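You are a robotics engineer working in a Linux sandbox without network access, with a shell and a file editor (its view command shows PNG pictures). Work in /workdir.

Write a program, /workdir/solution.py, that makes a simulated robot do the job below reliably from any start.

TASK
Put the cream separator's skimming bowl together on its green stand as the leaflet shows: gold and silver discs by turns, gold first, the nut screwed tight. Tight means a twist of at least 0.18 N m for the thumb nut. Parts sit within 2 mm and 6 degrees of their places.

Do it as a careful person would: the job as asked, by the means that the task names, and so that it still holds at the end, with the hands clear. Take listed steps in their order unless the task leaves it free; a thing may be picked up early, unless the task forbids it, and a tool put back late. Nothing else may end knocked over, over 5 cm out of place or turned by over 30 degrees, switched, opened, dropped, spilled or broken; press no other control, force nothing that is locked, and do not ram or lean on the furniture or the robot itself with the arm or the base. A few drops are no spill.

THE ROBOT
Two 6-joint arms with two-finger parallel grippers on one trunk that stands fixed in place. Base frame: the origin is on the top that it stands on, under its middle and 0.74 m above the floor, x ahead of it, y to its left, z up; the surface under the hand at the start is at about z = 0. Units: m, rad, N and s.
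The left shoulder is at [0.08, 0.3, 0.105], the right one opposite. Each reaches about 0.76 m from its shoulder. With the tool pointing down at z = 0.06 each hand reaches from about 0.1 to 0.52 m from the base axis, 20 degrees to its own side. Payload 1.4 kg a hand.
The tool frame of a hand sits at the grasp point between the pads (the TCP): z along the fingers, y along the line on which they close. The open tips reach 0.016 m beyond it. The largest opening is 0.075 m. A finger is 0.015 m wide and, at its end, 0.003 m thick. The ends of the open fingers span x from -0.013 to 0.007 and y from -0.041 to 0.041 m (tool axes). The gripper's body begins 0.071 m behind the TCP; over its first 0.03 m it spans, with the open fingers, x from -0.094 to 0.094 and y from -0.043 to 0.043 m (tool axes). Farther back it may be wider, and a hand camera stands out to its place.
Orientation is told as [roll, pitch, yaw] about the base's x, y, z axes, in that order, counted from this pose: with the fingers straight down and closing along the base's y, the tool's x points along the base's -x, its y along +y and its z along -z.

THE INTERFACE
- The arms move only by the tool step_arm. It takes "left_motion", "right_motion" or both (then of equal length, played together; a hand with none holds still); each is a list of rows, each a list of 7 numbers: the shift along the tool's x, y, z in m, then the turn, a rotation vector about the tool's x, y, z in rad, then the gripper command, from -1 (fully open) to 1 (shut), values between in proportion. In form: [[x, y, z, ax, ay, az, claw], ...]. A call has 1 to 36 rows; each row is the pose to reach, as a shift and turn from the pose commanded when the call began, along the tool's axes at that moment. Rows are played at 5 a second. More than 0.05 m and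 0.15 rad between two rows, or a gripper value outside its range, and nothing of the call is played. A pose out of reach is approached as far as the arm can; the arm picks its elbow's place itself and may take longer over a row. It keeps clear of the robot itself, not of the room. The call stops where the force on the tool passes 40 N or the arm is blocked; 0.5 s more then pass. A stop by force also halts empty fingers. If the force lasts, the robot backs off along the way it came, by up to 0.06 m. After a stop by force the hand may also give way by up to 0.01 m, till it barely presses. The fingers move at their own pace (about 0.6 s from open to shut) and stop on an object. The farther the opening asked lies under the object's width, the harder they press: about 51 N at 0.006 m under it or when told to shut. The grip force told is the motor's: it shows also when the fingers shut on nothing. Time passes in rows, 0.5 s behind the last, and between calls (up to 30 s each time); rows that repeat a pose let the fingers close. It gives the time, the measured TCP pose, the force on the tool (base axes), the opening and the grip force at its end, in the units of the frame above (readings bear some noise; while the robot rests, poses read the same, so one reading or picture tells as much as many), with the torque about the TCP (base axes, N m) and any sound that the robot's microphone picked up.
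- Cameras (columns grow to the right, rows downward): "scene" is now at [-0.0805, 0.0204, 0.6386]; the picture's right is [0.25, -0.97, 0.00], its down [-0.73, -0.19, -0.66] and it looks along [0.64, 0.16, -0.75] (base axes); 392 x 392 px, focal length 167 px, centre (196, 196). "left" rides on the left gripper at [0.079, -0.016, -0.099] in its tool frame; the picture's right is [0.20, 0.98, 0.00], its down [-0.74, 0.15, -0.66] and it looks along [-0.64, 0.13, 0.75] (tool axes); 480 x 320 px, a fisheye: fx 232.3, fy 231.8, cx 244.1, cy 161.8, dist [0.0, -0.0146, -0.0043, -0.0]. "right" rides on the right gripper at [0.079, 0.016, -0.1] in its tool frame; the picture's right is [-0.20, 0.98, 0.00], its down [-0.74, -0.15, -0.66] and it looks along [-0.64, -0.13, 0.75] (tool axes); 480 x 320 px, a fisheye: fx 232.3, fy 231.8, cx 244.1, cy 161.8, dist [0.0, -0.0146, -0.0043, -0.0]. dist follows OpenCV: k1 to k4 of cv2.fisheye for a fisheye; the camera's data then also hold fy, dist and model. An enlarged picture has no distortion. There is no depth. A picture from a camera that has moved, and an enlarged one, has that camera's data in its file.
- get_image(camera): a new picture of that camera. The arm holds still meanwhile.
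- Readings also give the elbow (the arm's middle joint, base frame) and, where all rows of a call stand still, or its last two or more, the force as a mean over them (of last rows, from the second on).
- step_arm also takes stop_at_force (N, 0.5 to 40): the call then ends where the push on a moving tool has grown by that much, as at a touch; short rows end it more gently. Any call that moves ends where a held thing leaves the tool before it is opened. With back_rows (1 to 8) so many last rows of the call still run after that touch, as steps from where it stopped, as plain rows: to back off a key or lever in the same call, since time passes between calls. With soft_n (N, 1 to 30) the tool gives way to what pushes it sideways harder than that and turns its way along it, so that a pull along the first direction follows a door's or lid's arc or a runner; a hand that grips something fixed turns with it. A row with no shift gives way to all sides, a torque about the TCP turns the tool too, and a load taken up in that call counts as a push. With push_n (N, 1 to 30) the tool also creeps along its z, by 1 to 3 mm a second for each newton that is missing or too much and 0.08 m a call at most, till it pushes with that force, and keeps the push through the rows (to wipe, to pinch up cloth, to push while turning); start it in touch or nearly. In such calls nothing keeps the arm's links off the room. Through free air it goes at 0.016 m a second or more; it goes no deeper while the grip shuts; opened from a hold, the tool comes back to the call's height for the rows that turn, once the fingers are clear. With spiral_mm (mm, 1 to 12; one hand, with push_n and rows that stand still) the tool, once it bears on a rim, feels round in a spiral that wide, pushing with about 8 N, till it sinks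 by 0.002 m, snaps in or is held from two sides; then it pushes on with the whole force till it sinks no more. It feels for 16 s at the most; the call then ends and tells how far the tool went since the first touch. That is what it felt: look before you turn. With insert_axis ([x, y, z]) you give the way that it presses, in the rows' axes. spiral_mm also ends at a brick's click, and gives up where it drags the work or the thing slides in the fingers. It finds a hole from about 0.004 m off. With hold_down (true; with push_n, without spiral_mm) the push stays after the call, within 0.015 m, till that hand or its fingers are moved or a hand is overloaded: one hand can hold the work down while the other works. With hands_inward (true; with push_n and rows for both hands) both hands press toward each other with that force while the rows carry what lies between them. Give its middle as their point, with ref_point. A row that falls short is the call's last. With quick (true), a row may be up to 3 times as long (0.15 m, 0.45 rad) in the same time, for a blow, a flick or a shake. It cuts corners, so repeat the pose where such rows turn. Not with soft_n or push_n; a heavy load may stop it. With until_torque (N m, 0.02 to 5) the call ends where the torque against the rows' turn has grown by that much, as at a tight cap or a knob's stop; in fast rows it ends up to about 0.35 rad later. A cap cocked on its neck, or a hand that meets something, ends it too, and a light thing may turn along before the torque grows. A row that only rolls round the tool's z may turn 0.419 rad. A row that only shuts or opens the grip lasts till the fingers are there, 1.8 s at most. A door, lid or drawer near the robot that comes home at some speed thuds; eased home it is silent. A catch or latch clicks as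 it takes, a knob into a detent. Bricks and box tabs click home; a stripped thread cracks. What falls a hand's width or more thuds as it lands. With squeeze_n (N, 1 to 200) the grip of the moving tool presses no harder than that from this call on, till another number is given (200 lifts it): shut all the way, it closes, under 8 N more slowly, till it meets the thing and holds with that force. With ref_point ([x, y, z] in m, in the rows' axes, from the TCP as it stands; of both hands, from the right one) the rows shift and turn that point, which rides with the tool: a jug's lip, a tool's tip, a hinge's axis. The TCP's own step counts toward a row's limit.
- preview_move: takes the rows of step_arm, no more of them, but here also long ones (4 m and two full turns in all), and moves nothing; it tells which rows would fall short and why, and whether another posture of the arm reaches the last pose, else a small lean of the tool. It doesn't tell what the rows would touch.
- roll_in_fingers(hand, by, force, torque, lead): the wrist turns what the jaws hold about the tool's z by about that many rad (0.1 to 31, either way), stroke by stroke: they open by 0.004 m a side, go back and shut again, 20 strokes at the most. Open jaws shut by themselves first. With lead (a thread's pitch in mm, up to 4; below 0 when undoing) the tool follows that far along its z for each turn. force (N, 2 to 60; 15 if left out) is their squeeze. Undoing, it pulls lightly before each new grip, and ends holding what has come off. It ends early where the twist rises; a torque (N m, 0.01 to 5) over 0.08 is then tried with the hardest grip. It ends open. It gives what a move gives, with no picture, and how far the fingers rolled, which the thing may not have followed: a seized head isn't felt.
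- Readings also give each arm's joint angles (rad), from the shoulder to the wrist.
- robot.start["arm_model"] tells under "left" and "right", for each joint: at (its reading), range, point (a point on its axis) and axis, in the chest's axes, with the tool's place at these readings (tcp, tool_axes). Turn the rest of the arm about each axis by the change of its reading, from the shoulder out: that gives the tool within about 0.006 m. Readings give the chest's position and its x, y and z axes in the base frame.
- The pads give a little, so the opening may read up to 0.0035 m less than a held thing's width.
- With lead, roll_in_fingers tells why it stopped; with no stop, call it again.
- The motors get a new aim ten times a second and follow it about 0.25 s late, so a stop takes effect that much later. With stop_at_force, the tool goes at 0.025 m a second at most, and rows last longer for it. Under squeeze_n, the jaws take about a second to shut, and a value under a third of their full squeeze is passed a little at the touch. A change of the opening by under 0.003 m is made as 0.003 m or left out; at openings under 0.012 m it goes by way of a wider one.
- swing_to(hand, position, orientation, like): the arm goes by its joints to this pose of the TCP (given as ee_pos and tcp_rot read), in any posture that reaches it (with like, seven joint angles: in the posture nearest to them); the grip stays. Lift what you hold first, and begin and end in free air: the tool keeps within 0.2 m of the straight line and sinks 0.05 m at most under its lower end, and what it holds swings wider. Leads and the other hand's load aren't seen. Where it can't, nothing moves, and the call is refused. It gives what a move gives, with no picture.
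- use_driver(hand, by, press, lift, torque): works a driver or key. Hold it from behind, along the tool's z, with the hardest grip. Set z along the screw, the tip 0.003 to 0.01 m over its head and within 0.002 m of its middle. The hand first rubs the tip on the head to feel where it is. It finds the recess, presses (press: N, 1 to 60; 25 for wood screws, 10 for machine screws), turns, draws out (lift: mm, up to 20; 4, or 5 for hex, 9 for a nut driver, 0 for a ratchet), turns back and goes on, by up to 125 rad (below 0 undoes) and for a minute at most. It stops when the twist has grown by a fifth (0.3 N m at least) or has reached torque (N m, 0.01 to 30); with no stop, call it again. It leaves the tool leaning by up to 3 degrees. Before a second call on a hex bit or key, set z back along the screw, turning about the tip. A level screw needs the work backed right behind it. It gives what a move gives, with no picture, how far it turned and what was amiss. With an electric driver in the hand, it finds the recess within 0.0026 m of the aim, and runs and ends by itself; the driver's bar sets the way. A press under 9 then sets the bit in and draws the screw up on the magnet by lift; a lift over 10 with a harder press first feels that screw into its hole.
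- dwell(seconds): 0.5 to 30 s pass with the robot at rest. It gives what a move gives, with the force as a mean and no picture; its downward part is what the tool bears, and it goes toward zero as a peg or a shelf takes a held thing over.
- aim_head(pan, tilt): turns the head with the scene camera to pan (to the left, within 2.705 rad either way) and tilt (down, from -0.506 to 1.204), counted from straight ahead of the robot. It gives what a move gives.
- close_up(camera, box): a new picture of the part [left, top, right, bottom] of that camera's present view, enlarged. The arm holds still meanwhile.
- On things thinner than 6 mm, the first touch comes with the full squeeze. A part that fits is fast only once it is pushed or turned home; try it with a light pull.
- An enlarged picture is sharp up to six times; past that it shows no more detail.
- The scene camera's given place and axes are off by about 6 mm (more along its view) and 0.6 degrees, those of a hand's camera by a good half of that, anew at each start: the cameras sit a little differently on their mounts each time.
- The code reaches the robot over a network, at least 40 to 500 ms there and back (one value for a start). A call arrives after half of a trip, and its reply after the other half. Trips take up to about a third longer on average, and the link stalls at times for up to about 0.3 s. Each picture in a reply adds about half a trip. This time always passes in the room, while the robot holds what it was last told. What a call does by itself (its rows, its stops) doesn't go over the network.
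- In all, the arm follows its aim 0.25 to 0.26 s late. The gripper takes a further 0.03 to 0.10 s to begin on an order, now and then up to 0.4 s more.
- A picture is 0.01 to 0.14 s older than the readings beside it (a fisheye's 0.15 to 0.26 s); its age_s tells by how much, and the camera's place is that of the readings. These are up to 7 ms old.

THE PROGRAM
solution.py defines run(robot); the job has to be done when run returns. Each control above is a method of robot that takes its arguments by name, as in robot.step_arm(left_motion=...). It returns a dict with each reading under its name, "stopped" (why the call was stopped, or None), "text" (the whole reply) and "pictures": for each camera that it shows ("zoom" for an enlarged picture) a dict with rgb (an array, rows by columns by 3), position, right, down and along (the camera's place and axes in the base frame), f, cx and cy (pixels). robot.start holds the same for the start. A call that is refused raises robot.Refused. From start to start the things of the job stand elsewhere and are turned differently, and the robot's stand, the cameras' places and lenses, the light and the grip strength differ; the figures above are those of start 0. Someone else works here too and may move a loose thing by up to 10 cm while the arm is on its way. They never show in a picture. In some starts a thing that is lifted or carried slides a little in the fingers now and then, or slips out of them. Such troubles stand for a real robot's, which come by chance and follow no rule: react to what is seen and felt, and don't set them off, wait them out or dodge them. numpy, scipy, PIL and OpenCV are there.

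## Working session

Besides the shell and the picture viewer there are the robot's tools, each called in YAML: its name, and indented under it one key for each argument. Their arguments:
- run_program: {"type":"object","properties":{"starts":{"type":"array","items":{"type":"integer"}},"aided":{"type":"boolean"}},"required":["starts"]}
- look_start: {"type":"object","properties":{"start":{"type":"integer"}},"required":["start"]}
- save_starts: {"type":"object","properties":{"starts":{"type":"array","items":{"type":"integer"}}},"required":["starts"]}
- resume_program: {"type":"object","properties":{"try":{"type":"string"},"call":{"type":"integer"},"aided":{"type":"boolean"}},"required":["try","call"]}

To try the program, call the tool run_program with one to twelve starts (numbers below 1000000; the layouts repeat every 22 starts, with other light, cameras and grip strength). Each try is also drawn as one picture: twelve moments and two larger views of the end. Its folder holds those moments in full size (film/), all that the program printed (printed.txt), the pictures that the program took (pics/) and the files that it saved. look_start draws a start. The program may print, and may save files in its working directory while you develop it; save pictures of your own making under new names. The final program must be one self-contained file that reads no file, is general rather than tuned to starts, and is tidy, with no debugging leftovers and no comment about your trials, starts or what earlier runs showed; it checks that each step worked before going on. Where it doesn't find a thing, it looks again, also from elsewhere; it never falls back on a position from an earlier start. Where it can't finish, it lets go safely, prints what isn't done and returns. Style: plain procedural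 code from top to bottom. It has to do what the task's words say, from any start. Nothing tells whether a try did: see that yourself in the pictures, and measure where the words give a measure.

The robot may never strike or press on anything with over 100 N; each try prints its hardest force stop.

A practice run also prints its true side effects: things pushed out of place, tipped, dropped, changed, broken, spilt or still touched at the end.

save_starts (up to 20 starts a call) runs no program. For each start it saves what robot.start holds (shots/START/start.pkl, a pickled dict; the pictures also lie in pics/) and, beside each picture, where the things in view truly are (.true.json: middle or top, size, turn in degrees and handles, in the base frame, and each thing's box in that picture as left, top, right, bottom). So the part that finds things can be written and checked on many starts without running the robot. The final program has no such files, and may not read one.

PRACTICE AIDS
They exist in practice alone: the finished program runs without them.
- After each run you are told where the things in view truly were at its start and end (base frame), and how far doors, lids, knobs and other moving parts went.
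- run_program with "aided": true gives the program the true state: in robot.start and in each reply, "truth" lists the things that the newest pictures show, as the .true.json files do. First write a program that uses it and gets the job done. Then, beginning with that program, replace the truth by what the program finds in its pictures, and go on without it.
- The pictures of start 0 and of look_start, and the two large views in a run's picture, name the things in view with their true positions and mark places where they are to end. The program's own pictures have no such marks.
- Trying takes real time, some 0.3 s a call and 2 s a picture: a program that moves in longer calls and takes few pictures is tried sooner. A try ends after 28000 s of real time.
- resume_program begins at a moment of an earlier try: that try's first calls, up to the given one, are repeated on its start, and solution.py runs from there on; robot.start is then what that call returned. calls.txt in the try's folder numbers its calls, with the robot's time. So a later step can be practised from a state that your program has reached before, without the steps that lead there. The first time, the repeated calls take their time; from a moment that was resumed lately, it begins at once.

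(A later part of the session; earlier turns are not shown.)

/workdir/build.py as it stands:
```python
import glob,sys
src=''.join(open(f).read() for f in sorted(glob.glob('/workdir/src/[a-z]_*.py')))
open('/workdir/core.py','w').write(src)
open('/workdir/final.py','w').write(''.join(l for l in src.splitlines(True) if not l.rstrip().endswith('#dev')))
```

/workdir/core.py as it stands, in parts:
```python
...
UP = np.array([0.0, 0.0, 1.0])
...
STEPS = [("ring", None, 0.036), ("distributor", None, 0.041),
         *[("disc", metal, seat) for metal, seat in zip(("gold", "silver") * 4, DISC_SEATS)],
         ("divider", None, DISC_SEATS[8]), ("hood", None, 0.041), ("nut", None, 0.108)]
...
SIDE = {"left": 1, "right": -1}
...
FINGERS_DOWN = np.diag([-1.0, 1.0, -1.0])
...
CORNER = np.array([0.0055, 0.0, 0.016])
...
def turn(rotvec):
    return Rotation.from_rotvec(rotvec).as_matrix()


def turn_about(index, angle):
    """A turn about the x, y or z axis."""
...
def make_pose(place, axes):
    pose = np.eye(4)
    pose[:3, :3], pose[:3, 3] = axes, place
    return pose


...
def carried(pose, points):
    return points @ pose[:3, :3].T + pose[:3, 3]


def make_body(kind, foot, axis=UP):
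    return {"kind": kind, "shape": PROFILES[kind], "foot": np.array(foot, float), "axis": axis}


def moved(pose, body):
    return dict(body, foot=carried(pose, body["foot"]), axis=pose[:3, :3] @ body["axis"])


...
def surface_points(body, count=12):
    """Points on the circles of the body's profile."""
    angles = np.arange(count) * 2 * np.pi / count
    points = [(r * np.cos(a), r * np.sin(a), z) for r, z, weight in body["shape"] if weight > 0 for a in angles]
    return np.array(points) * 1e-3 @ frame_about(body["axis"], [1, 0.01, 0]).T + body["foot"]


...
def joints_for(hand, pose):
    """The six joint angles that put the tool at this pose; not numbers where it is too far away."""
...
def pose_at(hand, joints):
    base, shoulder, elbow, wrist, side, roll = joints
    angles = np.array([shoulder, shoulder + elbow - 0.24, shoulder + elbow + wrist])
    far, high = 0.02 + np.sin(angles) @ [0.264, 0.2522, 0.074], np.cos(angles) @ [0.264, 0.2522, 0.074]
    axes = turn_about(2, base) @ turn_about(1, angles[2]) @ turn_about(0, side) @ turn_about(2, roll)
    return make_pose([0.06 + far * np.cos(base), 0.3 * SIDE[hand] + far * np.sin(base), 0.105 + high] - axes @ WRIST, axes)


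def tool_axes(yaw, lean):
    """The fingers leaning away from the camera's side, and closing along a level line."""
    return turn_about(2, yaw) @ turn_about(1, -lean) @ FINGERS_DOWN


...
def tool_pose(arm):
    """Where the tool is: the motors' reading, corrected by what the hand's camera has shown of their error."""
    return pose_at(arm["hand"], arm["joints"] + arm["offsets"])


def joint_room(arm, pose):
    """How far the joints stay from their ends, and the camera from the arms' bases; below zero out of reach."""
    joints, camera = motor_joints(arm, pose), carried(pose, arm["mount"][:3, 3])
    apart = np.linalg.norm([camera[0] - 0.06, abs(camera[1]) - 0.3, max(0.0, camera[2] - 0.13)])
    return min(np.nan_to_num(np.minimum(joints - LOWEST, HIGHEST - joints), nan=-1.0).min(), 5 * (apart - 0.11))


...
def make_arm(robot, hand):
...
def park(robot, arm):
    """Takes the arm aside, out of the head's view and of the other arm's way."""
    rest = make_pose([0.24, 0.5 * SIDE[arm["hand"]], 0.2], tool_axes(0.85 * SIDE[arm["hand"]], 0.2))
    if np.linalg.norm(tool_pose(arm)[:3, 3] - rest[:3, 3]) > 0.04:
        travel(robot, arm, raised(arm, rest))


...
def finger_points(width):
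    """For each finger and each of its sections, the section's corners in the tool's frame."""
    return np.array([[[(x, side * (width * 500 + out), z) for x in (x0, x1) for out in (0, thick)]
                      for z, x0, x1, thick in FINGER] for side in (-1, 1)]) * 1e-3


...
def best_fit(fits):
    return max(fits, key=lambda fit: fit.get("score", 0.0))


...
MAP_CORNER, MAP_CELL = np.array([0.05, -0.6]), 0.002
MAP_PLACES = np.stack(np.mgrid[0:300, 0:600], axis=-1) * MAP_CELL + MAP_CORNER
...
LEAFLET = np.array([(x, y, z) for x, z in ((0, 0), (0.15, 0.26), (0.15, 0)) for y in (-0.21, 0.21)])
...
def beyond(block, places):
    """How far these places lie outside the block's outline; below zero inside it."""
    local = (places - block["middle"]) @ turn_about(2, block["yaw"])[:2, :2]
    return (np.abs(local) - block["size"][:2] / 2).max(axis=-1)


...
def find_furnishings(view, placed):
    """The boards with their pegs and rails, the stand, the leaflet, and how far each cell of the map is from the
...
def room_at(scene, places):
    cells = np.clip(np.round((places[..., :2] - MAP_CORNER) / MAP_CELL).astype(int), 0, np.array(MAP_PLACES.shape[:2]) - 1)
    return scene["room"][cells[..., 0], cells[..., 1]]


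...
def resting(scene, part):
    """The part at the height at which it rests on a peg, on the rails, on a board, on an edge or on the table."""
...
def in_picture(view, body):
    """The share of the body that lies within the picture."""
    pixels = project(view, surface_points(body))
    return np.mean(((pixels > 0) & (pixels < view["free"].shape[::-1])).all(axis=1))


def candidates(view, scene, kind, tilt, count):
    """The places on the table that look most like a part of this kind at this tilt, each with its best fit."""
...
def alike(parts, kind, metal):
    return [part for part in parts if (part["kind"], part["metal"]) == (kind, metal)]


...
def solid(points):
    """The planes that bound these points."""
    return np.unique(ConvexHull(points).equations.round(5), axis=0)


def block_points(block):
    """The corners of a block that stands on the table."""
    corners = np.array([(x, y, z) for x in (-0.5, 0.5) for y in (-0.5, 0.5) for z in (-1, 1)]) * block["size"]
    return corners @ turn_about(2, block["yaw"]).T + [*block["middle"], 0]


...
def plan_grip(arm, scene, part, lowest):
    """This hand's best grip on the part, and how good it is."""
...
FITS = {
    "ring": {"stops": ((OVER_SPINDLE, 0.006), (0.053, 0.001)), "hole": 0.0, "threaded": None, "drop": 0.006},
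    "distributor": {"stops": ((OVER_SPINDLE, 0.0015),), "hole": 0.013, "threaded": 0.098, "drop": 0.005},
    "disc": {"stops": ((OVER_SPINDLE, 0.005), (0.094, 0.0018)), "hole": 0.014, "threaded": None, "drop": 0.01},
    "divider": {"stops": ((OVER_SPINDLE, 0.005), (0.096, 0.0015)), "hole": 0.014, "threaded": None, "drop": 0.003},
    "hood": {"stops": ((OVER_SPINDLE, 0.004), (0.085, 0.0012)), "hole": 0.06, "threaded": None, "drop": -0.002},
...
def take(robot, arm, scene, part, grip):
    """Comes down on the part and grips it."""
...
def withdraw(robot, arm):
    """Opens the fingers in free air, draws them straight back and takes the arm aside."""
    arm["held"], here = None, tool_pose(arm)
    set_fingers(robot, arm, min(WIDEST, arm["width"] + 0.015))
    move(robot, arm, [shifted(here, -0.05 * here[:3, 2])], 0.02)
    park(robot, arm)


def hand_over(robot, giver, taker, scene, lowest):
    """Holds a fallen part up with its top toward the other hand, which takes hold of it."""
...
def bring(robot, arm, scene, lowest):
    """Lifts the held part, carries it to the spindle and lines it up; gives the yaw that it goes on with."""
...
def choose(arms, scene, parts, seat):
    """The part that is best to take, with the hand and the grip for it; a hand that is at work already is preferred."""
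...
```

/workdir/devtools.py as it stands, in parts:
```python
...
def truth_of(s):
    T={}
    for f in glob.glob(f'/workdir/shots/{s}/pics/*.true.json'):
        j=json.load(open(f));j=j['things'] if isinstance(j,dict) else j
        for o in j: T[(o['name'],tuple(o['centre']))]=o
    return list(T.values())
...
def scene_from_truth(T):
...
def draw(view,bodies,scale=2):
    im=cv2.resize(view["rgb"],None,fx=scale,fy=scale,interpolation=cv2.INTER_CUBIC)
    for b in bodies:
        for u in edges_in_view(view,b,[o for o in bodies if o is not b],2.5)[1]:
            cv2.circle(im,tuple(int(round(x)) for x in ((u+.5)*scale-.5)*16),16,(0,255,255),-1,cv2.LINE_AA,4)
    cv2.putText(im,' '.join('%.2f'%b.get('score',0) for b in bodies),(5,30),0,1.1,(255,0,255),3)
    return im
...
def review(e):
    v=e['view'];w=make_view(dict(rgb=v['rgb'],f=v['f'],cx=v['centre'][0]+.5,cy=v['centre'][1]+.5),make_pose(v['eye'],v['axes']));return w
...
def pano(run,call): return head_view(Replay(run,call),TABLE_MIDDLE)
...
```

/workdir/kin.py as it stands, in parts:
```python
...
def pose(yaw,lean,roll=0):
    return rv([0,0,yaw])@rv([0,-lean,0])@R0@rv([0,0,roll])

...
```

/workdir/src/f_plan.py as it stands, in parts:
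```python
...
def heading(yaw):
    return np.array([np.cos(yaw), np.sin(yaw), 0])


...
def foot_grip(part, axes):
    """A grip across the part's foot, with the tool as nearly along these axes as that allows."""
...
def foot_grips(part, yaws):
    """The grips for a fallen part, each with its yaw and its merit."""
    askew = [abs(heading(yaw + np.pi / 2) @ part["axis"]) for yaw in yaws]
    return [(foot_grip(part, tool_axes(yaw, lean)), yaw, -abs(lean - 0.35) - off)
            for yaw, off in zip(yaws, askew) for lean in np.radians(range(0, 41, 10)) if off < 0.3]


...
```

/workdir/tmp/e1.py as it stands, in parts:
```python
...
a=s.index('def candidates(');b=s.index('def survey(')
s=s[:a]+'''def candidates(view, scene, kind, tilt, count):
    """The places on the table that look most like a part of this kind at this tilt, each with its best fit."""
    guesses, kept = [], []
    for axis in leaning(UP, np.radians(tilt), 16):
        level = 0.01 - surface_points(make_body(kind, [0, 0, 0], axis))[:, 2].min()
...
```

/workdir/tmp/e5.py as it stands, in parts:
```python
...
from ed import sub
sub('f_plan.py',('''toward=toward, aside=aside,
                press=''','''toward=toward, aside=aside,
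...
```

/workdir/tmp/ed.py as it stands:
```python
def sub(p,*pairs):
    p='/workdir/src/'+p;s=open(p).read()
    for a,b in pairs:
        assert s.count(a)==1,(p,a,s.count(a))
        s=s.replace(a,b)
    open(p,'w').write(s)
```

```bash
cd /workdir && cat > tmp/t1.py <<'E'
import sys;sys.path.insert(0,'/workdir')
from devtools import *
core.trace=lambda *a,**k:0
P=pickle.load(open('tmp/panos.pkl','rb'))
ims=[]
for s in (2,9):
    v=review(P[s]);S=find_furnishings(v,[])
    T=scene_from_truth(truth_of(s%22));h=[p for p in T['parts'] if p['kind']=='hood'][0]
    print(s,h['foot'],h['axis'],in_picture(v,h),room_at(S,h['foot']),room_at(S,h['foot']+S['stand']['foot']-T['stand']['foot']))
    C=candidates(v,S,'hood',0,11)
    for c in C: print('  ',c['foot'].round(3),round(c['score'],2),round(c['rough'],2))
    im=draw(v,[best_fit(C)],1);ims.append(im)
cv2.imwrite('tmp/a.png',np.vstack(ims)[...,::-1])
E
python tmp/t1.py
```

```text
2 [ 0.48  -0.293  0.008] [0. 0. 1.] 0.9166666666666666 0.14420778 0.14226978
   [ 0.276 -0.209  0.031] 0.45 0.35
   [0.418 0.045 0.006] 0.49 0.33
   [0.276 0.201 0.015] 0.36 0.27
   [ 0.283 -0.24   0.007] 0.35 0.24
   [ 0.502  0.216 -0.041] 0.42 0.24
   [ 0.367 -0.121 -0.012] 0.37 0.21
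   [ 0.482  0.204 -0.022] 0.38 0.27
   [ 0.386  0.213 -0.032] 0.37 0.26
   [0.248 0.311 0.   ] 0.35 0.23
   [ 0.495 -0.101 -0.031] 0.45 0.27
   [ 0.409  0.331 -0.066] 0.37 0.22
9 [ 0.508 -0.227  0.008] [0. 0. 1.] 0.5694444444444444 0.0611814 0.059968997
   [ 0.441 -0.115 -0.014] 0.43 0.25
   [ 0.297 -0.22  -0.051] 0.46 0.28
   [ 0.455  0.029 -0.032] 0.5 0.29
   [ 0.283  0.296 -0.027] 0.35 0.3
   [0.26  0.273 0.022] 0.38 0.3
   [0.258 0.193 0.026] 0.37 0.26
   [ 0.26  -0.198  0.024] 0.42 0.25
   [0.418 0.191 0.027] 0.36 0.26
   [0.407 0.182 0.031] 0.37 0.24
   [ 0.455  0.029 -0.032] 0.5 0.16
   [ 0.492  0.218 -0.017] 0.38 0.25Traceback (most recent call last):
  File "/workdir/tmp/t1.py", line 13, in <module>
    cv2.imwrite('tmp/a.png',np.vstack(ims)[...,::-1])
                            ~~~~~~~~~^^^^^
    return _nx.concatenate(arrs, 0, dtype=dtype, casting=casting)
           ~~~~~~~~~~~~~~~^^^^^^^^^^^^^^^^^^^^^^^^^^^^^^^^^^^^^^^
ValueError: all the input array dimensions except for the concatenation axis must match exactly, but along dimension 1, the array at index 0 has size 1156 and the array at index 1 has size 1144
```

View /workdir/tmp/a.png

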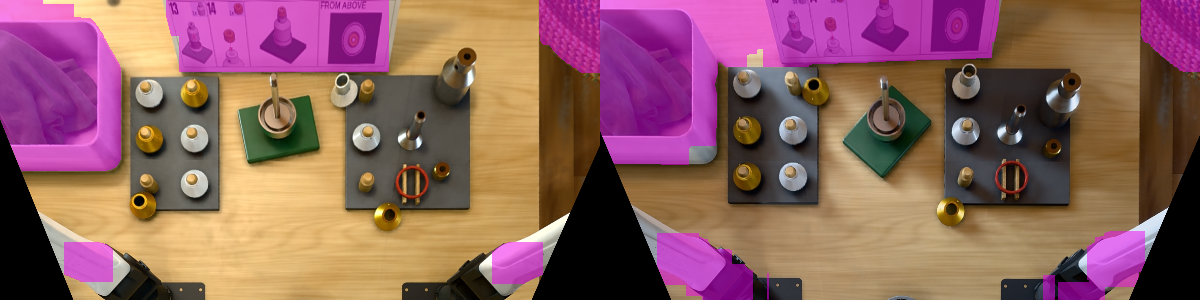

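```bash
cd /workdir && sed -i 's/ims.append(im)/ims.append(cv2.resize(im,(1150,770)))/; s/for c in C: print.*//' tmp/t1.py && python tmp/t1.py
```

```text
2 [ 0.48  -0.293  0.008] [0. 0. 1.] 0.9166666666666666 0.14420778 0.14226978
9 [ 0.508 -0.227  0.008] [0. 0. 1.] 0.5694444444444444 0.0611814 0.059968997
```

View /workdir/tmp/a.png

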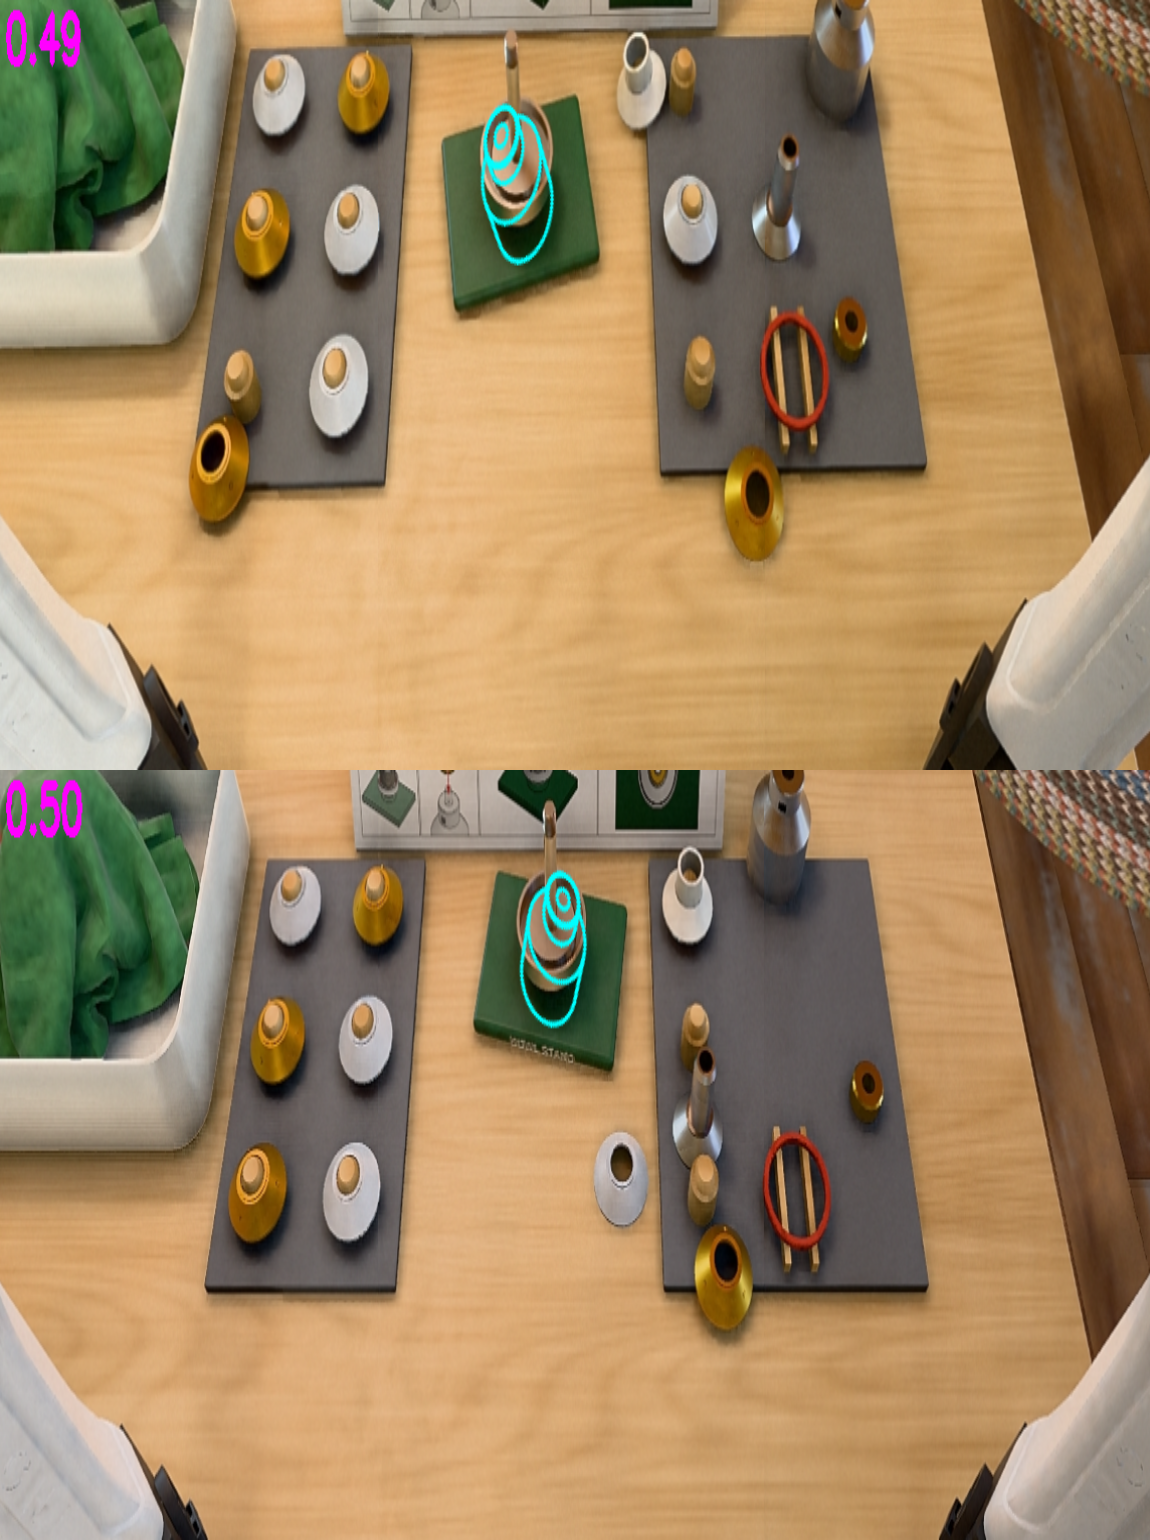

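```bash
cd /workdir && cat > tmp/t2.py <<'E'
import sys;sys.path.insert(0,'/workdir')
from devtools import *
core.trace=lambda *a,**k:0
P=pickle.load(open('tmp/panos.pkl','rb'))
def cover(v):
    h,w=v['free'].shape;o=[]
    for u,r,z in((w/2,0,0),(w/2,0,.075),(w/2,h,0),(0,0,0),(0,h,0)):
        d=v['axes']@[(u-v['centre'][0])/v['f'],(r-v['centre'][1])/v['f'],1];o.append((v['eye']+d*(z-v['eye'][2])/d[2])[:2].round(3).tolist())
    return o
for s in P: print(s,cover(review(P[s])))
for s in(20,21,24,27): print(s,cover(pano(f'022_start{s}',10)))
X=[]
for s in range(20):
    T=scene_from_truth(truth_of(s));X+=[(p['foot'][0],p['foot'][1],p['kind']) for p in T['parts']]
for k in set(x[2] for x in X):
    a=np.array([x[:2] for x in X if x[2]==k]);print(k,a.min(0).round(3),a.max(0).round(3))
E
python tmp/t2.py
```

```text
1 [[0.62, 0.003], [0.536, 0.003], [0.143, 0.001], [0.617, 0.707], [0.141, 0.499]]
2 [[0.576, -0.013], [0.497, -0.012], [0.119, -0.005], [0.588, 0.669], [0.127, 0.488]]
4 [[0.611, -0.004], [0.528, -0.003], [0.139, -0.002], [0.614, 0.693], [0.141, 0.494]]
5 [[0.564, -0.005], [0.486, -0.005], [0.116, -0.002], [0.568, 0.664], [0.119, 0.485]]
6 [[0.595, -0.011], [0.514, -0.009], [0.134, -0.004], [0.604, 0.67], [0.141, 0.484]]
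7 [[0.594, -0.012], [0.513, -0.01], [0.13, -0.005], [0.604, 0.678], [0.137, 0.489]]
8 [[0.601, -0.004], [0.519, -0.003], [0.132, -0.002], [0.604, 0.693], [0.134, 0.496]]
9 [[0.582, -0.001], [0.502, -0.001], [0.125, -0.001], [0.582, 0.677], [0.126, 0.489]]
10 [[0.6, -0.001], [0.518, -0.001], [0.135, -0.001], [0.601, 0.686], [0.136, 0.491]]
11 [[0.587, -0.006], [0.507, -0.006], [0.126, -0.003], [0.593, 0.677], [0.13, 0.489]]
12 [[0.592, -0.022], [0.511, -0.02], [0.129, -0.009], [0.611, 0.665], [0.143, 0.484]]
15 [[0.615, -0.006], [0.532, -0.005], [0.143, -0.003], [0.62, 0.69], [0.146, 0.491]]
30 [[1.014, -0.008], [0.883, -0.007], [-0.021, -0.001], [1.02, 0.863], [-0.018, 0.432]]
34 [[1.052, -0.013], [0.916, -0.012], [-0.012, -0.002], [1.061, 0.879], [-0.007, 0.433]]
20 [[1.03, -0.009], [0.897, -0.008], [-0.011, -0.001], [1.036, 0.864], [-0.009, 0.429]]
21 [[1.023, -0.009], [0.89, -0.008], [-0.019, -0.001], [1.029, 0.868], [-0.016, 0.433]]
24 [[1.021, -0.018], [0.888, -0.016], [-0.019, -0.002], [1.034, 0.857], [-0.013, 0.432]]
27 [[1.027, -0.005], [0.894, -0.004], [-0.018, -0.001], [1.03, 0.875], [-0.016, 0.433]]
nut [ 0.296 -0.298] [ 0.401 -0.196]
divider [ 0.394 -0.187] [ 0.474 -0.024]
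distributor [ 0.286 -0.224] [ 0.462 -0.048]
hood [ 0.241 -0.348] [ 0.513 -0.19 ]
disc [ 0.166 -0.208] [0.527 0.397]
ring [ 0.215 -0.223] [ 0.287 -0.114]
```

```bash
cd /workdir && cat > tmp/pl.py <<'E'
import sys;sys.path.insert(0,'/workdir')
from devtools import *
import core
from multiprocessing import Pool
core.trace=lambda *a,**k:0
class R: pass
def setup(s):
    r=R();r.start=pickle.load(open(f'shots/{s}/start.pkl','rb'));arms=[make_arm(r,h) for h in SIDE]
    S=scene_from_truth(truth_of(s));S.update(failures=[],placed=[])
    room=np.ones(MAP_PLACES.shape[:2],np.uint8)
    for o in truth_of(s):
        if o['name']=='wash pan' or 'leaflet' in o['name']:
            b=dict(middle=np.array(o['centre'][:2]),yaw=np.radians(o['yaw']),size=np.array(o['size']))
            room[beyond(b,MAP_PLACES)<0]=0
            if 'leaflet' in o['name']:
                c=block_points(b);x=np.sort(c[:,0])[:4].mean()
                S['walls']=[LEAFLET+[x,b['middle'][1],0]]
    S['room']=np.minimum(cv2.distanceTransform(room,cv2.DIST_L2,5)*MAP_CELL,1)
    for p in S['parts']:p['metal']=p['colour']
    return arms,S
def job(s):
    arms,S=setup(s)
    o=[];t=time.process_time()
    for kind,metal,seat in STEPS:
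        plans=[(*plan_grip(a,S,p,seat+FITS[kind]['drop']),a,p) for p in alike(S['parts'],kind,metal) for a in arms]
        if not plans: o.append(f'{kind[:3]}:none');continue
        g,m,a,p=max(plans,key=lambda x:x[1]);S['parts']=[q for q in S['parts'] if q is not p]
        lean=np.degrees(np.arctan2(g["tool"][0, 2], -g["tool"][2, 2]));tip=carried(g["tool"], CORNER)[2] * 1e3
        o.append(f"{kind[:2]}:{a['hand'][0]}{m:.1f}/{lean:.0f}"+(f"/{tip:.0f}" if kind=='disc' else ''))
    return f"{s} t{time.process_time()-t:.0f} "+' '.join(o)
if __name__=='__main__':
    with Pool(2) as p: print('\n'.join(p.map(job,range(20))))
E
time python tmp/pl.py
```

```text
0 t13 ri:l3.3/45 di:l2.0/25 di:l2.1/25/-8 di:l2.1/25/-8 di:l2.1/25/-8 di:l2.1/25/-8 di:l1.5/25/-3 di:l1.3/15/-3 di:l0.8/15/0 di:l0.9/15/0 di:l1.8/25 ho:r1.7/45 nu:l4.6/30
1 t16 ri:l3.3/45 di:r2.0/30 di:l2.1/20/-8 di:l2.1/20/-8 di:l2.1/20/-8 di:r1.7/30/-5 di:l1.9/20/-8 di:l1.6/20/-3 di:l1.6/20/-3 di:r1.6/25/-3 di:l1.7/30 ho:r2.0/30 nu:l4.4/40
2 t14 ri:l3.3/45 di:r1.9/30 di:l2.1/25/-8 di:l2.1/25/-8 di:l2.1/25/-8 di:l2.1/25/-8 di:r1.5/30/-3 di:l2.1/25/-8 di:l0.8/20/0 di:l2.0/25/-8 di:l1.9/25 ho:r1.9/30 nu:l4.3/45
3 t13 ri:l3.3/45 di:l2.0/30 di:l2.1/25/-8 di:l2.1/25/-8 di:l2.1/25/-8 di:l2.1/25/-8 di:l1.5/25/-3 di:l2.0/25/-8 di:l0.8/20/0 di:l1.0/20/0 di:r1.9/35 ho:r1.9/35 nu:r3.9/40
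4 t15 ri:l3.3/45 di:r2.0/30 di:l2.1/20/-8 di:l2.1/20/-8 di:l2.1/20/-8 di:l2.1/20/-8 di:l2.0/20/-8 di:l2.1/25/-8 di:r1.5/25/-3 di:l2.0/20/-8 di:r1.7/30 ho:r2.0/30 nu:r4.3/35
5 t16 ri:l3.3/45 di:r2.0/30 di:l2.1/25/-8 di:l2.1/25/-8 di:l2.0/25/-8 di:l2.1/25/-8 di:l1.5/25/-3 di:l2.1/25/-8 di:l0.9/20/0 di:l2.0/25/-8 di:r1.7/30 ho:r2.0/30 nu:r4.2/30
6 t13 ri:l3.3/45 di:r1.9/30 di:l2.1/25/-8 di:l2.1/25/-8 di:l2.1/25/-8 di:l2.1/25/-8 di:l2.0/25/-8 di:l2.0/25/-8 di:l1.6/25/-3 di:l0.9/25/0 di:l2.0/30 ho:r2.0/30 nu:r4.0/30
7 t12 ri:l3.3/45 di:r1.9/35 di:l2.1/25/-8 di:l2.1/25/-8 di:l2.1/25/-8 di:l2.1/25/-8 di:l1.5/30/-3 di:l1.7/25/-5 di:l0.9/30/0 di:l0.9/20/0 di:l1.6/30 ho:l1.8/40 nu:l4.4/40
8 t14 ri:l3.3/45 di:r2.0/30 di:l2.1/25/-8 di:l2.1/25/-8 di:l2.1/25/-8 di:l2.1/25/-8 di:l1.5/25/-3 di:l2.1/25/-8 di:l-0.1/35/0 di:l2.0/25/-8 di:r1.8/30 ho:r2.0/30 nu:r4.2/40
9 t13 ri:l3.3/45 di:l2.0/30 di:l2.0/25/-8 di:l2.0/25/-8 di:l2.0/25/-8 di:l2.0/25/-8 di:l1.9/25/-8 di:r2.0/30/-8 di:l0.8/25/0 di:l0.9/25/0 di:r1.7/30 ho:r1.9/30 nu:r4.1/40
10 t12 ri:l3.3/45 di:l1.9/35 di:l2.1/25/-8 di:l2.1/25/-8 di:l2.1/25/-8 di:l2.1/25/-8 di:l2.0/25/-8 di:l2.0/25/-8 di:r1.4/30/-3 di:l0.9/20/0 di:r1.9/30 ho:r1.9/30 nu:l4.3/45
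11 t12 ri:l3.3/45 di:r2.0/30 di:l2.1/25/-8 di:l2.1/25/-8 di:l2.1/25/-8 di:l2.1/25/-8 di:l2.1/25/-8 di:l2.1/25/-8 di:l2.0/25/-8 di:l2.0/25/-8 di:r1.7/30 ho:r2.0/30 nu:r4.1/35
12 t14 ri:l3.3/45 di:r2.0/30 di:l2.1/25/-8 di:l2.1/25/-8 di:l2.1/25/-8 di:l2.1/25/-8 di:l0.9/20/0 di:l2.0/25/-8 di:l0.5/25/0 di:l0.9/20/0 di:r1.7/30 ho:r2.0/30 nu:r4.2/30
13 t14 ri:l3.3/45 di:r1.9/30 di:l2.1/25/-8 di:l2.1/25/-8 di:l2.1/25/-8 di:l2.1/25/-8 di:l2.0/25/-8 di:l2.0/25/-8 di:r1.7/30/-5 di:l0.9/25/0 di:r1.7/30 ho:r2.0/30 nu:r4.1/30
14 t14 ri:l3.3/45 di:r1.9/30 di:l2.0/25/-8 di:l2.0/25/-8 di:l2.0/25/-8 di:l2.0/25/-8 di:l2.0/25/-8 di:l2.0/25/-8 di:r1.3/30/-3 di:r2.0/30/-8 di:r1.8/30 ho:r1.9/30 nu:l4.2/45
15 t15 ri:l3.3/45 di:r2.0/30 di:l2.1/25/-8 di:l2.1/25/-8 di:l2.1/25/-8 di:l2.0/20/-8 di:l2.0/25/-8 di:l1.9/25/-5 di:r1.5/25/-3 di:l0.9/15/0 di:r2.0/30 ho:r2.0/30 nu:r4.2/35
16 t16 ri:l3.3/45 di:l2.0/30 di:l2.1/25/-8 di:l2.1/25/-8 di:l2.1/25/-8 di:l2.1/25/-8 di:l2.0/25/-8 di:l2.0/25/-8 di:l1.0/20/0 di:l1.4/25/-1 di:l1.7/30 ho:r1.9/35 nu:l4.4/40
17 t14 ri:l3.3/45 di:l1.9/35 di:l2.1/25/-8 di:l2.1/25/-8 di:l2.1/25/-8 di:l2.1/25/-8 di:l2.0/25/-8 di:r1.4/35/-3 di:l0.9/20/0 di:l0.9/25/0 di:l1.7/30 ho:r1.8/35 nu:l4.2/40
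18 t14 ri:l3.3/45 di:r1.9/30 di:l2.1/25/-8 di:l2.1/25/-8 di:l1.4/35/-5 di:l2.1/25/-8 di:l1.0/20/0 di:l2.1/25/-8 di:l0.8/20/0 di:l2.0/25/-8 di:r1.7/30 ho:r1.9/30 nu:r4.1/40
19 t13 ri:l3.3/45 di:r2.0/30 di:l2.1/25/-8 di:l2.1/25/-8 di:l2.1/25/-8 di:l2.1/25/-8 di:l2.0/25/-8 di:l2.0/25/-8 di:r1.3/25/-1 di:r1.3/30/-1 di:l1.5/35 ho:r1.8/30 nu:r4.2/35
real	2m31.090s
user	4m25.281s
sys	0m11.590s
```

```bash
cd /workdir && cat > tmp/ho.py <<'E'
import sys;sys.path.insert(0,'/workdir');sys.path.insert(0,'/workdir/tmp')
from devtools import *
import core
from pl import setup
core.trace=lambda *a,**k:0
def chain(hand,j):
    base,sh,el,wr,side,roll=j
    ang=np.array([sh,sh+el-.24,sh+el+wr]);L=np.array([.264,.2522,.074])
    far=.02+np.r_[0,np.cumsum(np.sin(ang)*L)];high=np.r_[0,np.cumsum(np.cos(ang)*L)]
    P=np.c_[.06+far*np.cos(base),.3*SIDE[hand]+far*np.sin(base),.105+high]
    P=np.vstack([P,carried(pose_at(hand,j),np.array([-.044,0,-.1]))])
    return np.vstack([np.linspace(a,b,8) for a,b in zip(P,P[1:])])
def dense(w):
    f=finger_points(w);pts=[f.reshape(-1,3)]+[((1-t)*f[:,:,:2]+t*f[:,:,2:]).reshape(-1,3) for t in(.25,.5,.75)]
    pts.append([(x,y,z) for x in np.linspace(-.09,.012,6) for y in np.linspace(-.045,.045,5) for z in(-.071,-.1,-.13)])
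    pts.append([(x,y,z) for x in(.03,.06,.08,.098) for y in(-.033,-.011,.011,.033) for z in(-.085,-.12)])
    return np.vstack(pts)
from scipy.spatial.distance import cdist
class Fake:
    class Refused(Exception): pass
    def __init__(s,arms,S): s.arms={a['hand']:a for a in arms};s.pose={h:a['aim'] for h,a in s.arms.items()};s.S=S;s.log=[];s.tag=''
    def step_arm(s,**k):
        h='left' if 'left_motion' in k else 'right';p0=s.pose[h];a=s.arms[h]
        for r in k[h+'_motion']:
            p=p0@make_pose(r[:3],turn(r[3:6]));s.pose[h]=p
            w={g:(x['held']['grip']['width'] if x['held'] and x['opening']==0 else x['opening']) for g,x in s.arms.items()}
            o='right' if h=='left' else 'left'
            A=carried(p,dense(w[h]));B=carried(s.pose[o],dense(w[o]));ca=chain(h,joints_for(h,p));cb=chain(o,joints_for(o,s.pose[o]))
            hh=cdist(A,B).min();ha=min(cdist(A,cb).min(),cdist(B,ca).min())-.035;aa=cdist(ca,cb).min()-.07
            things=s.S['parts']+s.S['pegs']+[s.S['stand']]
            sol=[solid(surface_points(t)) for t in things if t is not s.part]+[solid(c) for c in s.S['walls']]
            env=min([(A@pl[:,:3].T+pl[:,3]).max(-1).min() for pl in sol]+[(ca[8:]@pl[:,:3].T+pl[:,3]).max(-1).min()-.035 for pl in sol])
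            part=9
            if s.arms[o]['held']: part=cdist(A,surface_points(moved(s.pose[o],s.arms[o]['held']),48)).min()
            s.log.append((s.tag,hh,ha,aa,env,A[:,2].min(),joint_room(a,p),part))
        e=Rotation.from_matrix(s.pose[h][:3,:3]@FINGERS_DOWN).as_euler('xyz')
        return {h+'_ee_pos':s.pose[h][:3,3],h+'_tcp_rot':e,h+'_gripper_width':w[h],h+'_gripper_force':20,h+'_wrist_torque':[0,0,0],'stopped':None,'text':''}
core.sight_part=lambda robot,arm,scene,part,guess,reach:guess
def job(a):
    s,kind,tilt,az,place=a
    arms,S=setup(s);r=Fake(arms,S);r.part=None
    for x in arms: x['stand']=dict(S['stand'],sighted=False);park(r,x)
    ax=turn_about(2,np.radians(az))@turn_about(1,np.radians(tilt))@UP
    part=resting(S,dict(make_body(kind,[*place,0],ax),metal='gold' if kind=='disc' else None));S['parts'].append(part);r.part=part
    seat={'disc':.06,'divider':.0716,'distributor':.041,'hood':.041,'nut':.108}[kind]
    t=time.time();out=str(a)
    try:
        arm,part,grip=choose(arms,S,[part],seat);other=arms[arm is arms[0]];r.log=[]
        out+=f" {arm['hand']} yaw {np.degrees(grip['yaw']):.0f}"
        r.tag='take';take(r,arm,S,part,grip)
        r.tag='meet';core_settle=core.settle_at
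        def st(robot,x,*b,**c):
            r.tag='meet' if x is arm else 'taker';return core_settle(robot,x,*b,**c)
        core.settle_at=st
        t=time.time();hand_over(r,arm,other,S,seat);core.settle_at=core_settle
        out+=f" axis {moved(tool_pose(other),other['held'])['axis'].round(2)} tz {tool_pose(arm)[:3,2].round(2)} J {arm['joints'].round(1)} {other['joints'].round(1)}"
        r.tag='withdraw';withdraw(r,arm)
        r.tag='bring';core.line_up=lambda *a:0;FITS[kind]['stops']=FITS[kind]['stops'][:1];bring(r,other,S,seat)
    except Trouble as e: out+=f' TROUBLE {e}'
    for tag in('take','meet','taker','withdraw','bring'):
        L=np.array([l[1:] for l in r.log if l[0]==tag])
        if len(L): out+=f"\n    {tag:8s} rows {len(L)} hh/ha/aa/env/z/room/part {np.round(L.min(0)*1e3).astype(int)}"
    return out
if __name__=='__main__':
    from multiprocessing import Pool
    J=[(11,'disc',180,0,(.27,.02)),(11,'disc',180,0,(.3,-.4)),(4,'divider',116,30,(.27,.02)),(4,'distributor',105,200,(.27,.02)),(4,'distributor',105,90,(.27,.02)),(4,'hood',90,0,(.25,.02)),(4,'hood',90,130,(.27,.02)),(4,'nut',90,-60,(.27,.02))]
    with Pool(2) as p: print('\n'.join(p.map(job,J,1)))
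E
time python tmp/ho.py
```

```text
(11, 'disc', 180, 0, (0.27, 0.02)) left yaw -53 axis [ 0.16 -0.97  0.18] tz [-0.17 -0.99  0.04] J [-0.5 -0.1  2.6 -1.1  1.2  1.8] [ 0.5 -0.1  2.   0.7 -0.8  1.9]
    take     rows 54 hh/ha/aa/env/z/room/part [ 345  279  314   46    5  140 9000]
    meet     rows 39 hh/ha/aa/env/z/room/part [ 334  281  314   26   18  204 9000]
    taker    rows 34 hh/ha/aa/env/z/room/part [ 20  74 164 113 172 131   1]
    withdraw rows 46 hh/ha/aa/env/z/room/part [ 27  74 164  62 101  64   4]
    bring    rows 29 hh/ha/aa/env/z/room/part [ 369  310  369   24  135  131 9000]
(11, 'disc', 180, 0, (0.3, -0.4)) right yaw -23 axis [0.18 0.97 0.18] tz [-0.16  0.99  0.05] J [ 0.5 -0.1  2.6 -1.2 -1.2 -1.8] [-0.5 -0.1  1.9  0.7  0.9 -1.9]
    take     rows 42 hh/ha/aa/env/z/room/part [ 712  607  535   44    5  192 9000]
    meet     rows 44 hh/ha/aa/env/z/room/part [ 398  339  402   54   17  189 9000]
    taker    rows 35 hh/ha/aa/env/z/room/part [ 21  75 164 107 172 129   1]
    withdraw rows 45 hh/ha/aa/env/z/room/part [ 27  75 164  33  99  63   4]
    bring    rows 28 hh/ha/aa/env/z/room/part [ 391  321  401   24  135  184 9000]
(4, 'divider', 116, 30, (0.27, 0.02)) right yaw 27 axis [-0.15  0.85  0.5 ] tz [ 0.19  0.97 -0.14] J [ 0.6 -0.4  2.4 -0.2 -0.7 -0.6] [-0.6 -0.5  2.3  0.1  0.4 -0.8]
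    take     rows 56 hh/ha/aa/env/z/room/part [ 313  257  286   26   24  131 9000]
    meet     rows 29 hh/ha/aa/env/z/room/part [ 312  264  285   32   38  199 9000]
    taker    rows 35 hh/ha/aa/env/z/room/part [ 23  66 146 100 184 202   1]
    withdraw rows 34 hh/ha/aa/env/z/room/part [ 30  74 146 107 145  68   4]
    bring    rows 19 hh/ha/aa/env/z/room/part [ 397  347  379   38  159  403 9000]
(4, 'distributor', 105, 200, (0.27, 0.02)) right yaw 17 axis [-0.66  0.56  0.5 ] tz [ 0.06  0.6  -0.8 ] J [ 0.6  0.   1.6  1.1 -0.5  1.6] [-1.2 -0.5  2.3  0.2 -0.8 -1.2]
    take     rows 55 hh/ha/aa/env/z/room/part [ 317  252  277   26   14  126 9000]
    meet     rows 25 hh/ha/aa/env/z/room/part [ 324  253  275   33   27  109 9000]
    taker    rows 39 hh/ha/aa/env/z/room/part [ 22  54 139  99 184 158   1]
    withdraw rows 23 hh/ha/aa/env/z/room/part [ 27  55 139 108 183  79   3]
    bring    rows 24 hh/ha/aa/env/z/room/part [ 343  246  333   39  160  396 9000]
(4, 'distributor', 105, 90, (0.27, 0.02)) right yaw 87 axis [-0.15  0.85  0.5 ] tz [-0.    0.91 -0.41] J [ 0.6 -0.2  1.9  0.5 -0.9 -0.7] [-0.6 -0.5  2.2  0.2  0.3 -1.1]
    take     rows 58 hh/ha/aa/env/z/room/part [ 313  246  280   10   14  125 9000]
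    meet     rows 21 hh/ha/aa/env/z/room/part [ 311  246  281   20   27  144 9000]
    taker    rows 34 hh/ha/aa/env/z/room/part [ 20  63 133  99 185 192   2]
    withdraw rows 32 hh/ha/aa/env/z/room/part [ 27  72 133 107 176  75   4]
    bring    rows 20 hh/ha/aa/env/z/room/part [ 398  326  379   39  160  396 9000]
(4, 'hood', 90, 0, (0.25, 0.02)) right yaw -1 axis [-0.15  0.85  0.5 ] tz [ 0.04  0.78 -0.62] J [ 0.7 -0.   1.6  0.9 -0.6 -0.8] [-0.6 -0.5  2.2  0.2  0.3 -1.1]
    take     rows 55 hh/ha/aa/env/z/room/part [ 315  226  267   45   32  118 9000]
    meet     rows 29 hh/ha/aa/env/z/room/part [ 318  228  267   50   45  100 9000]
    taker    rows 34 hh/ha/aa/env/z/room/part [ 15  34 103  83 183 193   2]
    withdraw rows 31 hh/ha/aa/env/z/room/part [ 21  45 103 110 183  78   3]
    bring    rows 20 hh/ha/aa/env/z/room/part [ 389  323  379   37  156  413 9000]
(4, 'hood', 90, 130, (0.27, 0.02)) left yaw -53 axis [-0.99  0.01  0.16] tz [ 0.24 -0.73 -0.64] J [-0.6 -0.1  1.8  0.7  0.5 -1. ] [ 1.4 -0.2  2.   0.6  0.8 -1.6]
    take     rows 54 hh/ha/aa/env/z/room/part [ 347  279  316    8   22  140 9000]
    meet     rows 25 hh/ha/aa/env/z/room/part [ 346  285  319   18   34  266 9000]
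    taker    rows 52 hh/ha/aa/env/z/room/part [  2  15 100 118 169 126   1]
    withdraw rows 23 hh/ha/aa/env/z/room/part [  7  19 110  80 183  73   6]
    bring    rows 26 hh/ha/aa/env/z/room/part [ 312  238  264   36  156  448 9000]
(4, 'nut', 90, -60, (0.27, 0.02)) left yaw -63 axis [-0.12 -0.63  0.77] tz [ 0.37 -0.75 -0.54] J [-0.9 -0.3  1.9  0.5  0.2  0.5] [ 0.8 -0.4  2.1  0.3  0.   0.7]
    take     rows 53 hh/ha/aa/env/z/room/part [ 316  270  292   12    6  108 9000]
    meet     rows 20 hh/ha/aa/env/z/room/part [ 323  272  296   23   20  124 9000]
    taker    rows 35 hh/ha/aa/env/z/room/part [  2  31  64 102 187 177   1]
    withdraw rows 30 hh/ha/aa/env/z/room/part [  1  39  64 107 183  73   6]
    bring    rows 17 hh/ha/aa/env/z/room/part [ 344  317  332   24  145  717 9000]
real	0m14.466s
user	0m27.890s
sys	0m0.168s
```

```bash
cd /workdir && python - <<'E'
import sys;sys.path.insert(0,'tmp')
from ed import sub
sub('f_plan.py',('''    """The grips for a fallen part, each with its yaw and its merit."""
    askew = [abs(heading(yaw + np.pi / 2) @ part["axis"]) for yaw in yaws]
    return [(foot_grip(part, tool_axes(yaw, lean)), yaw, -abs(lean - 0.35) - off)
            for yaw, off in zip(yaws, askew) for lean in np.radians(range(0, 41, 10)) if off < 0.3]
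''','''    """The grips for a fallen part, each with its yaw and its merit; the best leave its top side free."""
    tools = [(yaw, lean, tool_axes(yaw, lean)) for yaw in yaws for lean in np.radians(range(-10, 41, 10))]
    return [(foot_grip(part, axes), yaw, 2 * axes[:, 2] @ part["axis"] - abs(axes[:, 1] @ part["axis"]) - abs(lean - 0.35))
            for yaw, lean, axes in tools if abs(axes[:, 1] @ part["axis"]) < 0.3]
'''))
E
python build.py && python tmp/ho.py | grep -v -E "^    (take |meet|bring)"
```

```text
(11, 'disc', 180, 0, (0.27, 0.02)) left yaw -53 axis [ 0.16 -0.97  0.18] tz [-0.17 -0.99  0.04] J [-0.5 -0.1  2.6 -1.1  1.2  1.8] [ 0.5 -0.1  2.   0.7 -0.8  1.9]
    taker    rows 34 hh/ha/aa/env/z/room/part [ 20  74 164 113 172 131   1]
    withdraw rows 46 hh/ha/aa/env/z/room/part [ 27  74 164  62 101  64   4]
(11, 'disc', 180, 0, (0.3, -0.4)) right yaw -23 axis [0.18 0.97 0.18] tz [-0.16  0.99  0.05] J [ 0.5 -0.1  2.6 -1.2 -1.2 -1.8] [-0.5 -0.1  1.9  0.7  0.9 -1.9]
    taker    rows 35 hh/ha/aa/env/z/room/part [ 21  75 164 107 172 129   1]
    withdraw rows 45 hh/ha/aa/env/z/room/part [ 27  75 164  33  99  63   4]
(4, 'divider', 116, 30, (0.27, 0.02)) right yaw 27 axis [-0.15  0.85  0.5 ] tz [0.11 0.99 0.01] J [ 0.6 -0.4  2.5 -0.6 -0.9 -0.4] [-0.6 -0.5  2.3  0.1  0.4 -0.8]
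    taker    rows 35 hh/ha/aa/env/z/room/part [ 24  72 158 100 184 202   1]
    withdraw rows 34 hh/ha/aa/env/z/room/part [ 31  78 158  76 125  63   6]
(4, 'distributor', 105, 200, (0.27, 0.02)) right yaw 17 axis [-0.66  0.56  0.49] tz [-0.17  0.78 -0.61] J [ 0.5  0.1  1.6  1.1 -0.9  1.4] [-1.2 -0.5  2.3  0.2 -0.8 -1.2]
    taker    rows 39 hh/ha/aa/env/z/room/part [ 22  75 162  99 184 158   1]
    withdraw rows 23 hh/ha/aa/env/z/room/part [ 28  82 163 108 178  80   2]
(4, 'distributor', 105, 90, (0.27, 0.02)) right yaw 87 axis [-0.15  0.85  0.5 ] tz [ 0.2   0.97 -0.17] J [ 0.7 -0.4  2.3 -0.1 -0.7 -0.6] [-0.6 -0.5  2.3  0.1  0.4 -0.8]
    taker    rows 35 hh/ha/aa/env/z/room/part [ 22  68 147 102 184 202   2]
    withdraw rows 33 hh/ha/aa/env/z/room/part [ 29  77 147 107 147  68   5]
(4, 'hood', 90, 0, (0.25, 0.02)) right yaw -1 axis [-0.15  0.85  0.5 ] tz [-0.02  0.95 -0.32] J [ 0.6 -0.2  2.   0.4 -0.9 -0.6] [-0.6 -0.5  2.2  0.2  0.3 -1.1]
    taker    rows 34 hh/ha/aa/env/z/room/part [ 23  46 132  83 183 193   2]
    withdraw rows 33 hh/ha/aa/env/z/room/part [ 29  51 132 111 168  73   2]
(4, 'hood', 90, 130, (0.27, 0.02)) right yaw 127 axis [-0.43  0.75  0.5 ] tz [ 0.07  0.84 -0.53] J [ 0.7 -0.2  1.8  0.7 -0.6 -1. ] [-0.9 -0.6  2.3  0.1 -0.2 -1. ]
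    taker    rows 37 hh/ha/aa/env/z/room/part [ 15  33 103  87 184 190   1]
    withdraw rows 34 hh/ha/aa/env/z/room/part [ 22  44 103 114 183  76   1]
(4, 'nut', 90, -60, (0.27, 0.02)) left yaw -63 axis [-0.12 -0.63  0.77] tz [ 0.37 -0.75 -0.54] J [-0.9 -0.3  1.9  0.5  0.2  0.5] [ 0.8 -0.4  2.1  0.3  0.   0.7]
    taker    rows 35 hh/ha/aa/env/z/room/part [  2  31  64 102 187 177   1]
    withdraw rows 30 hh/ha/aa/env/z/room/part [  1  39  64 107 183  73   6]
```

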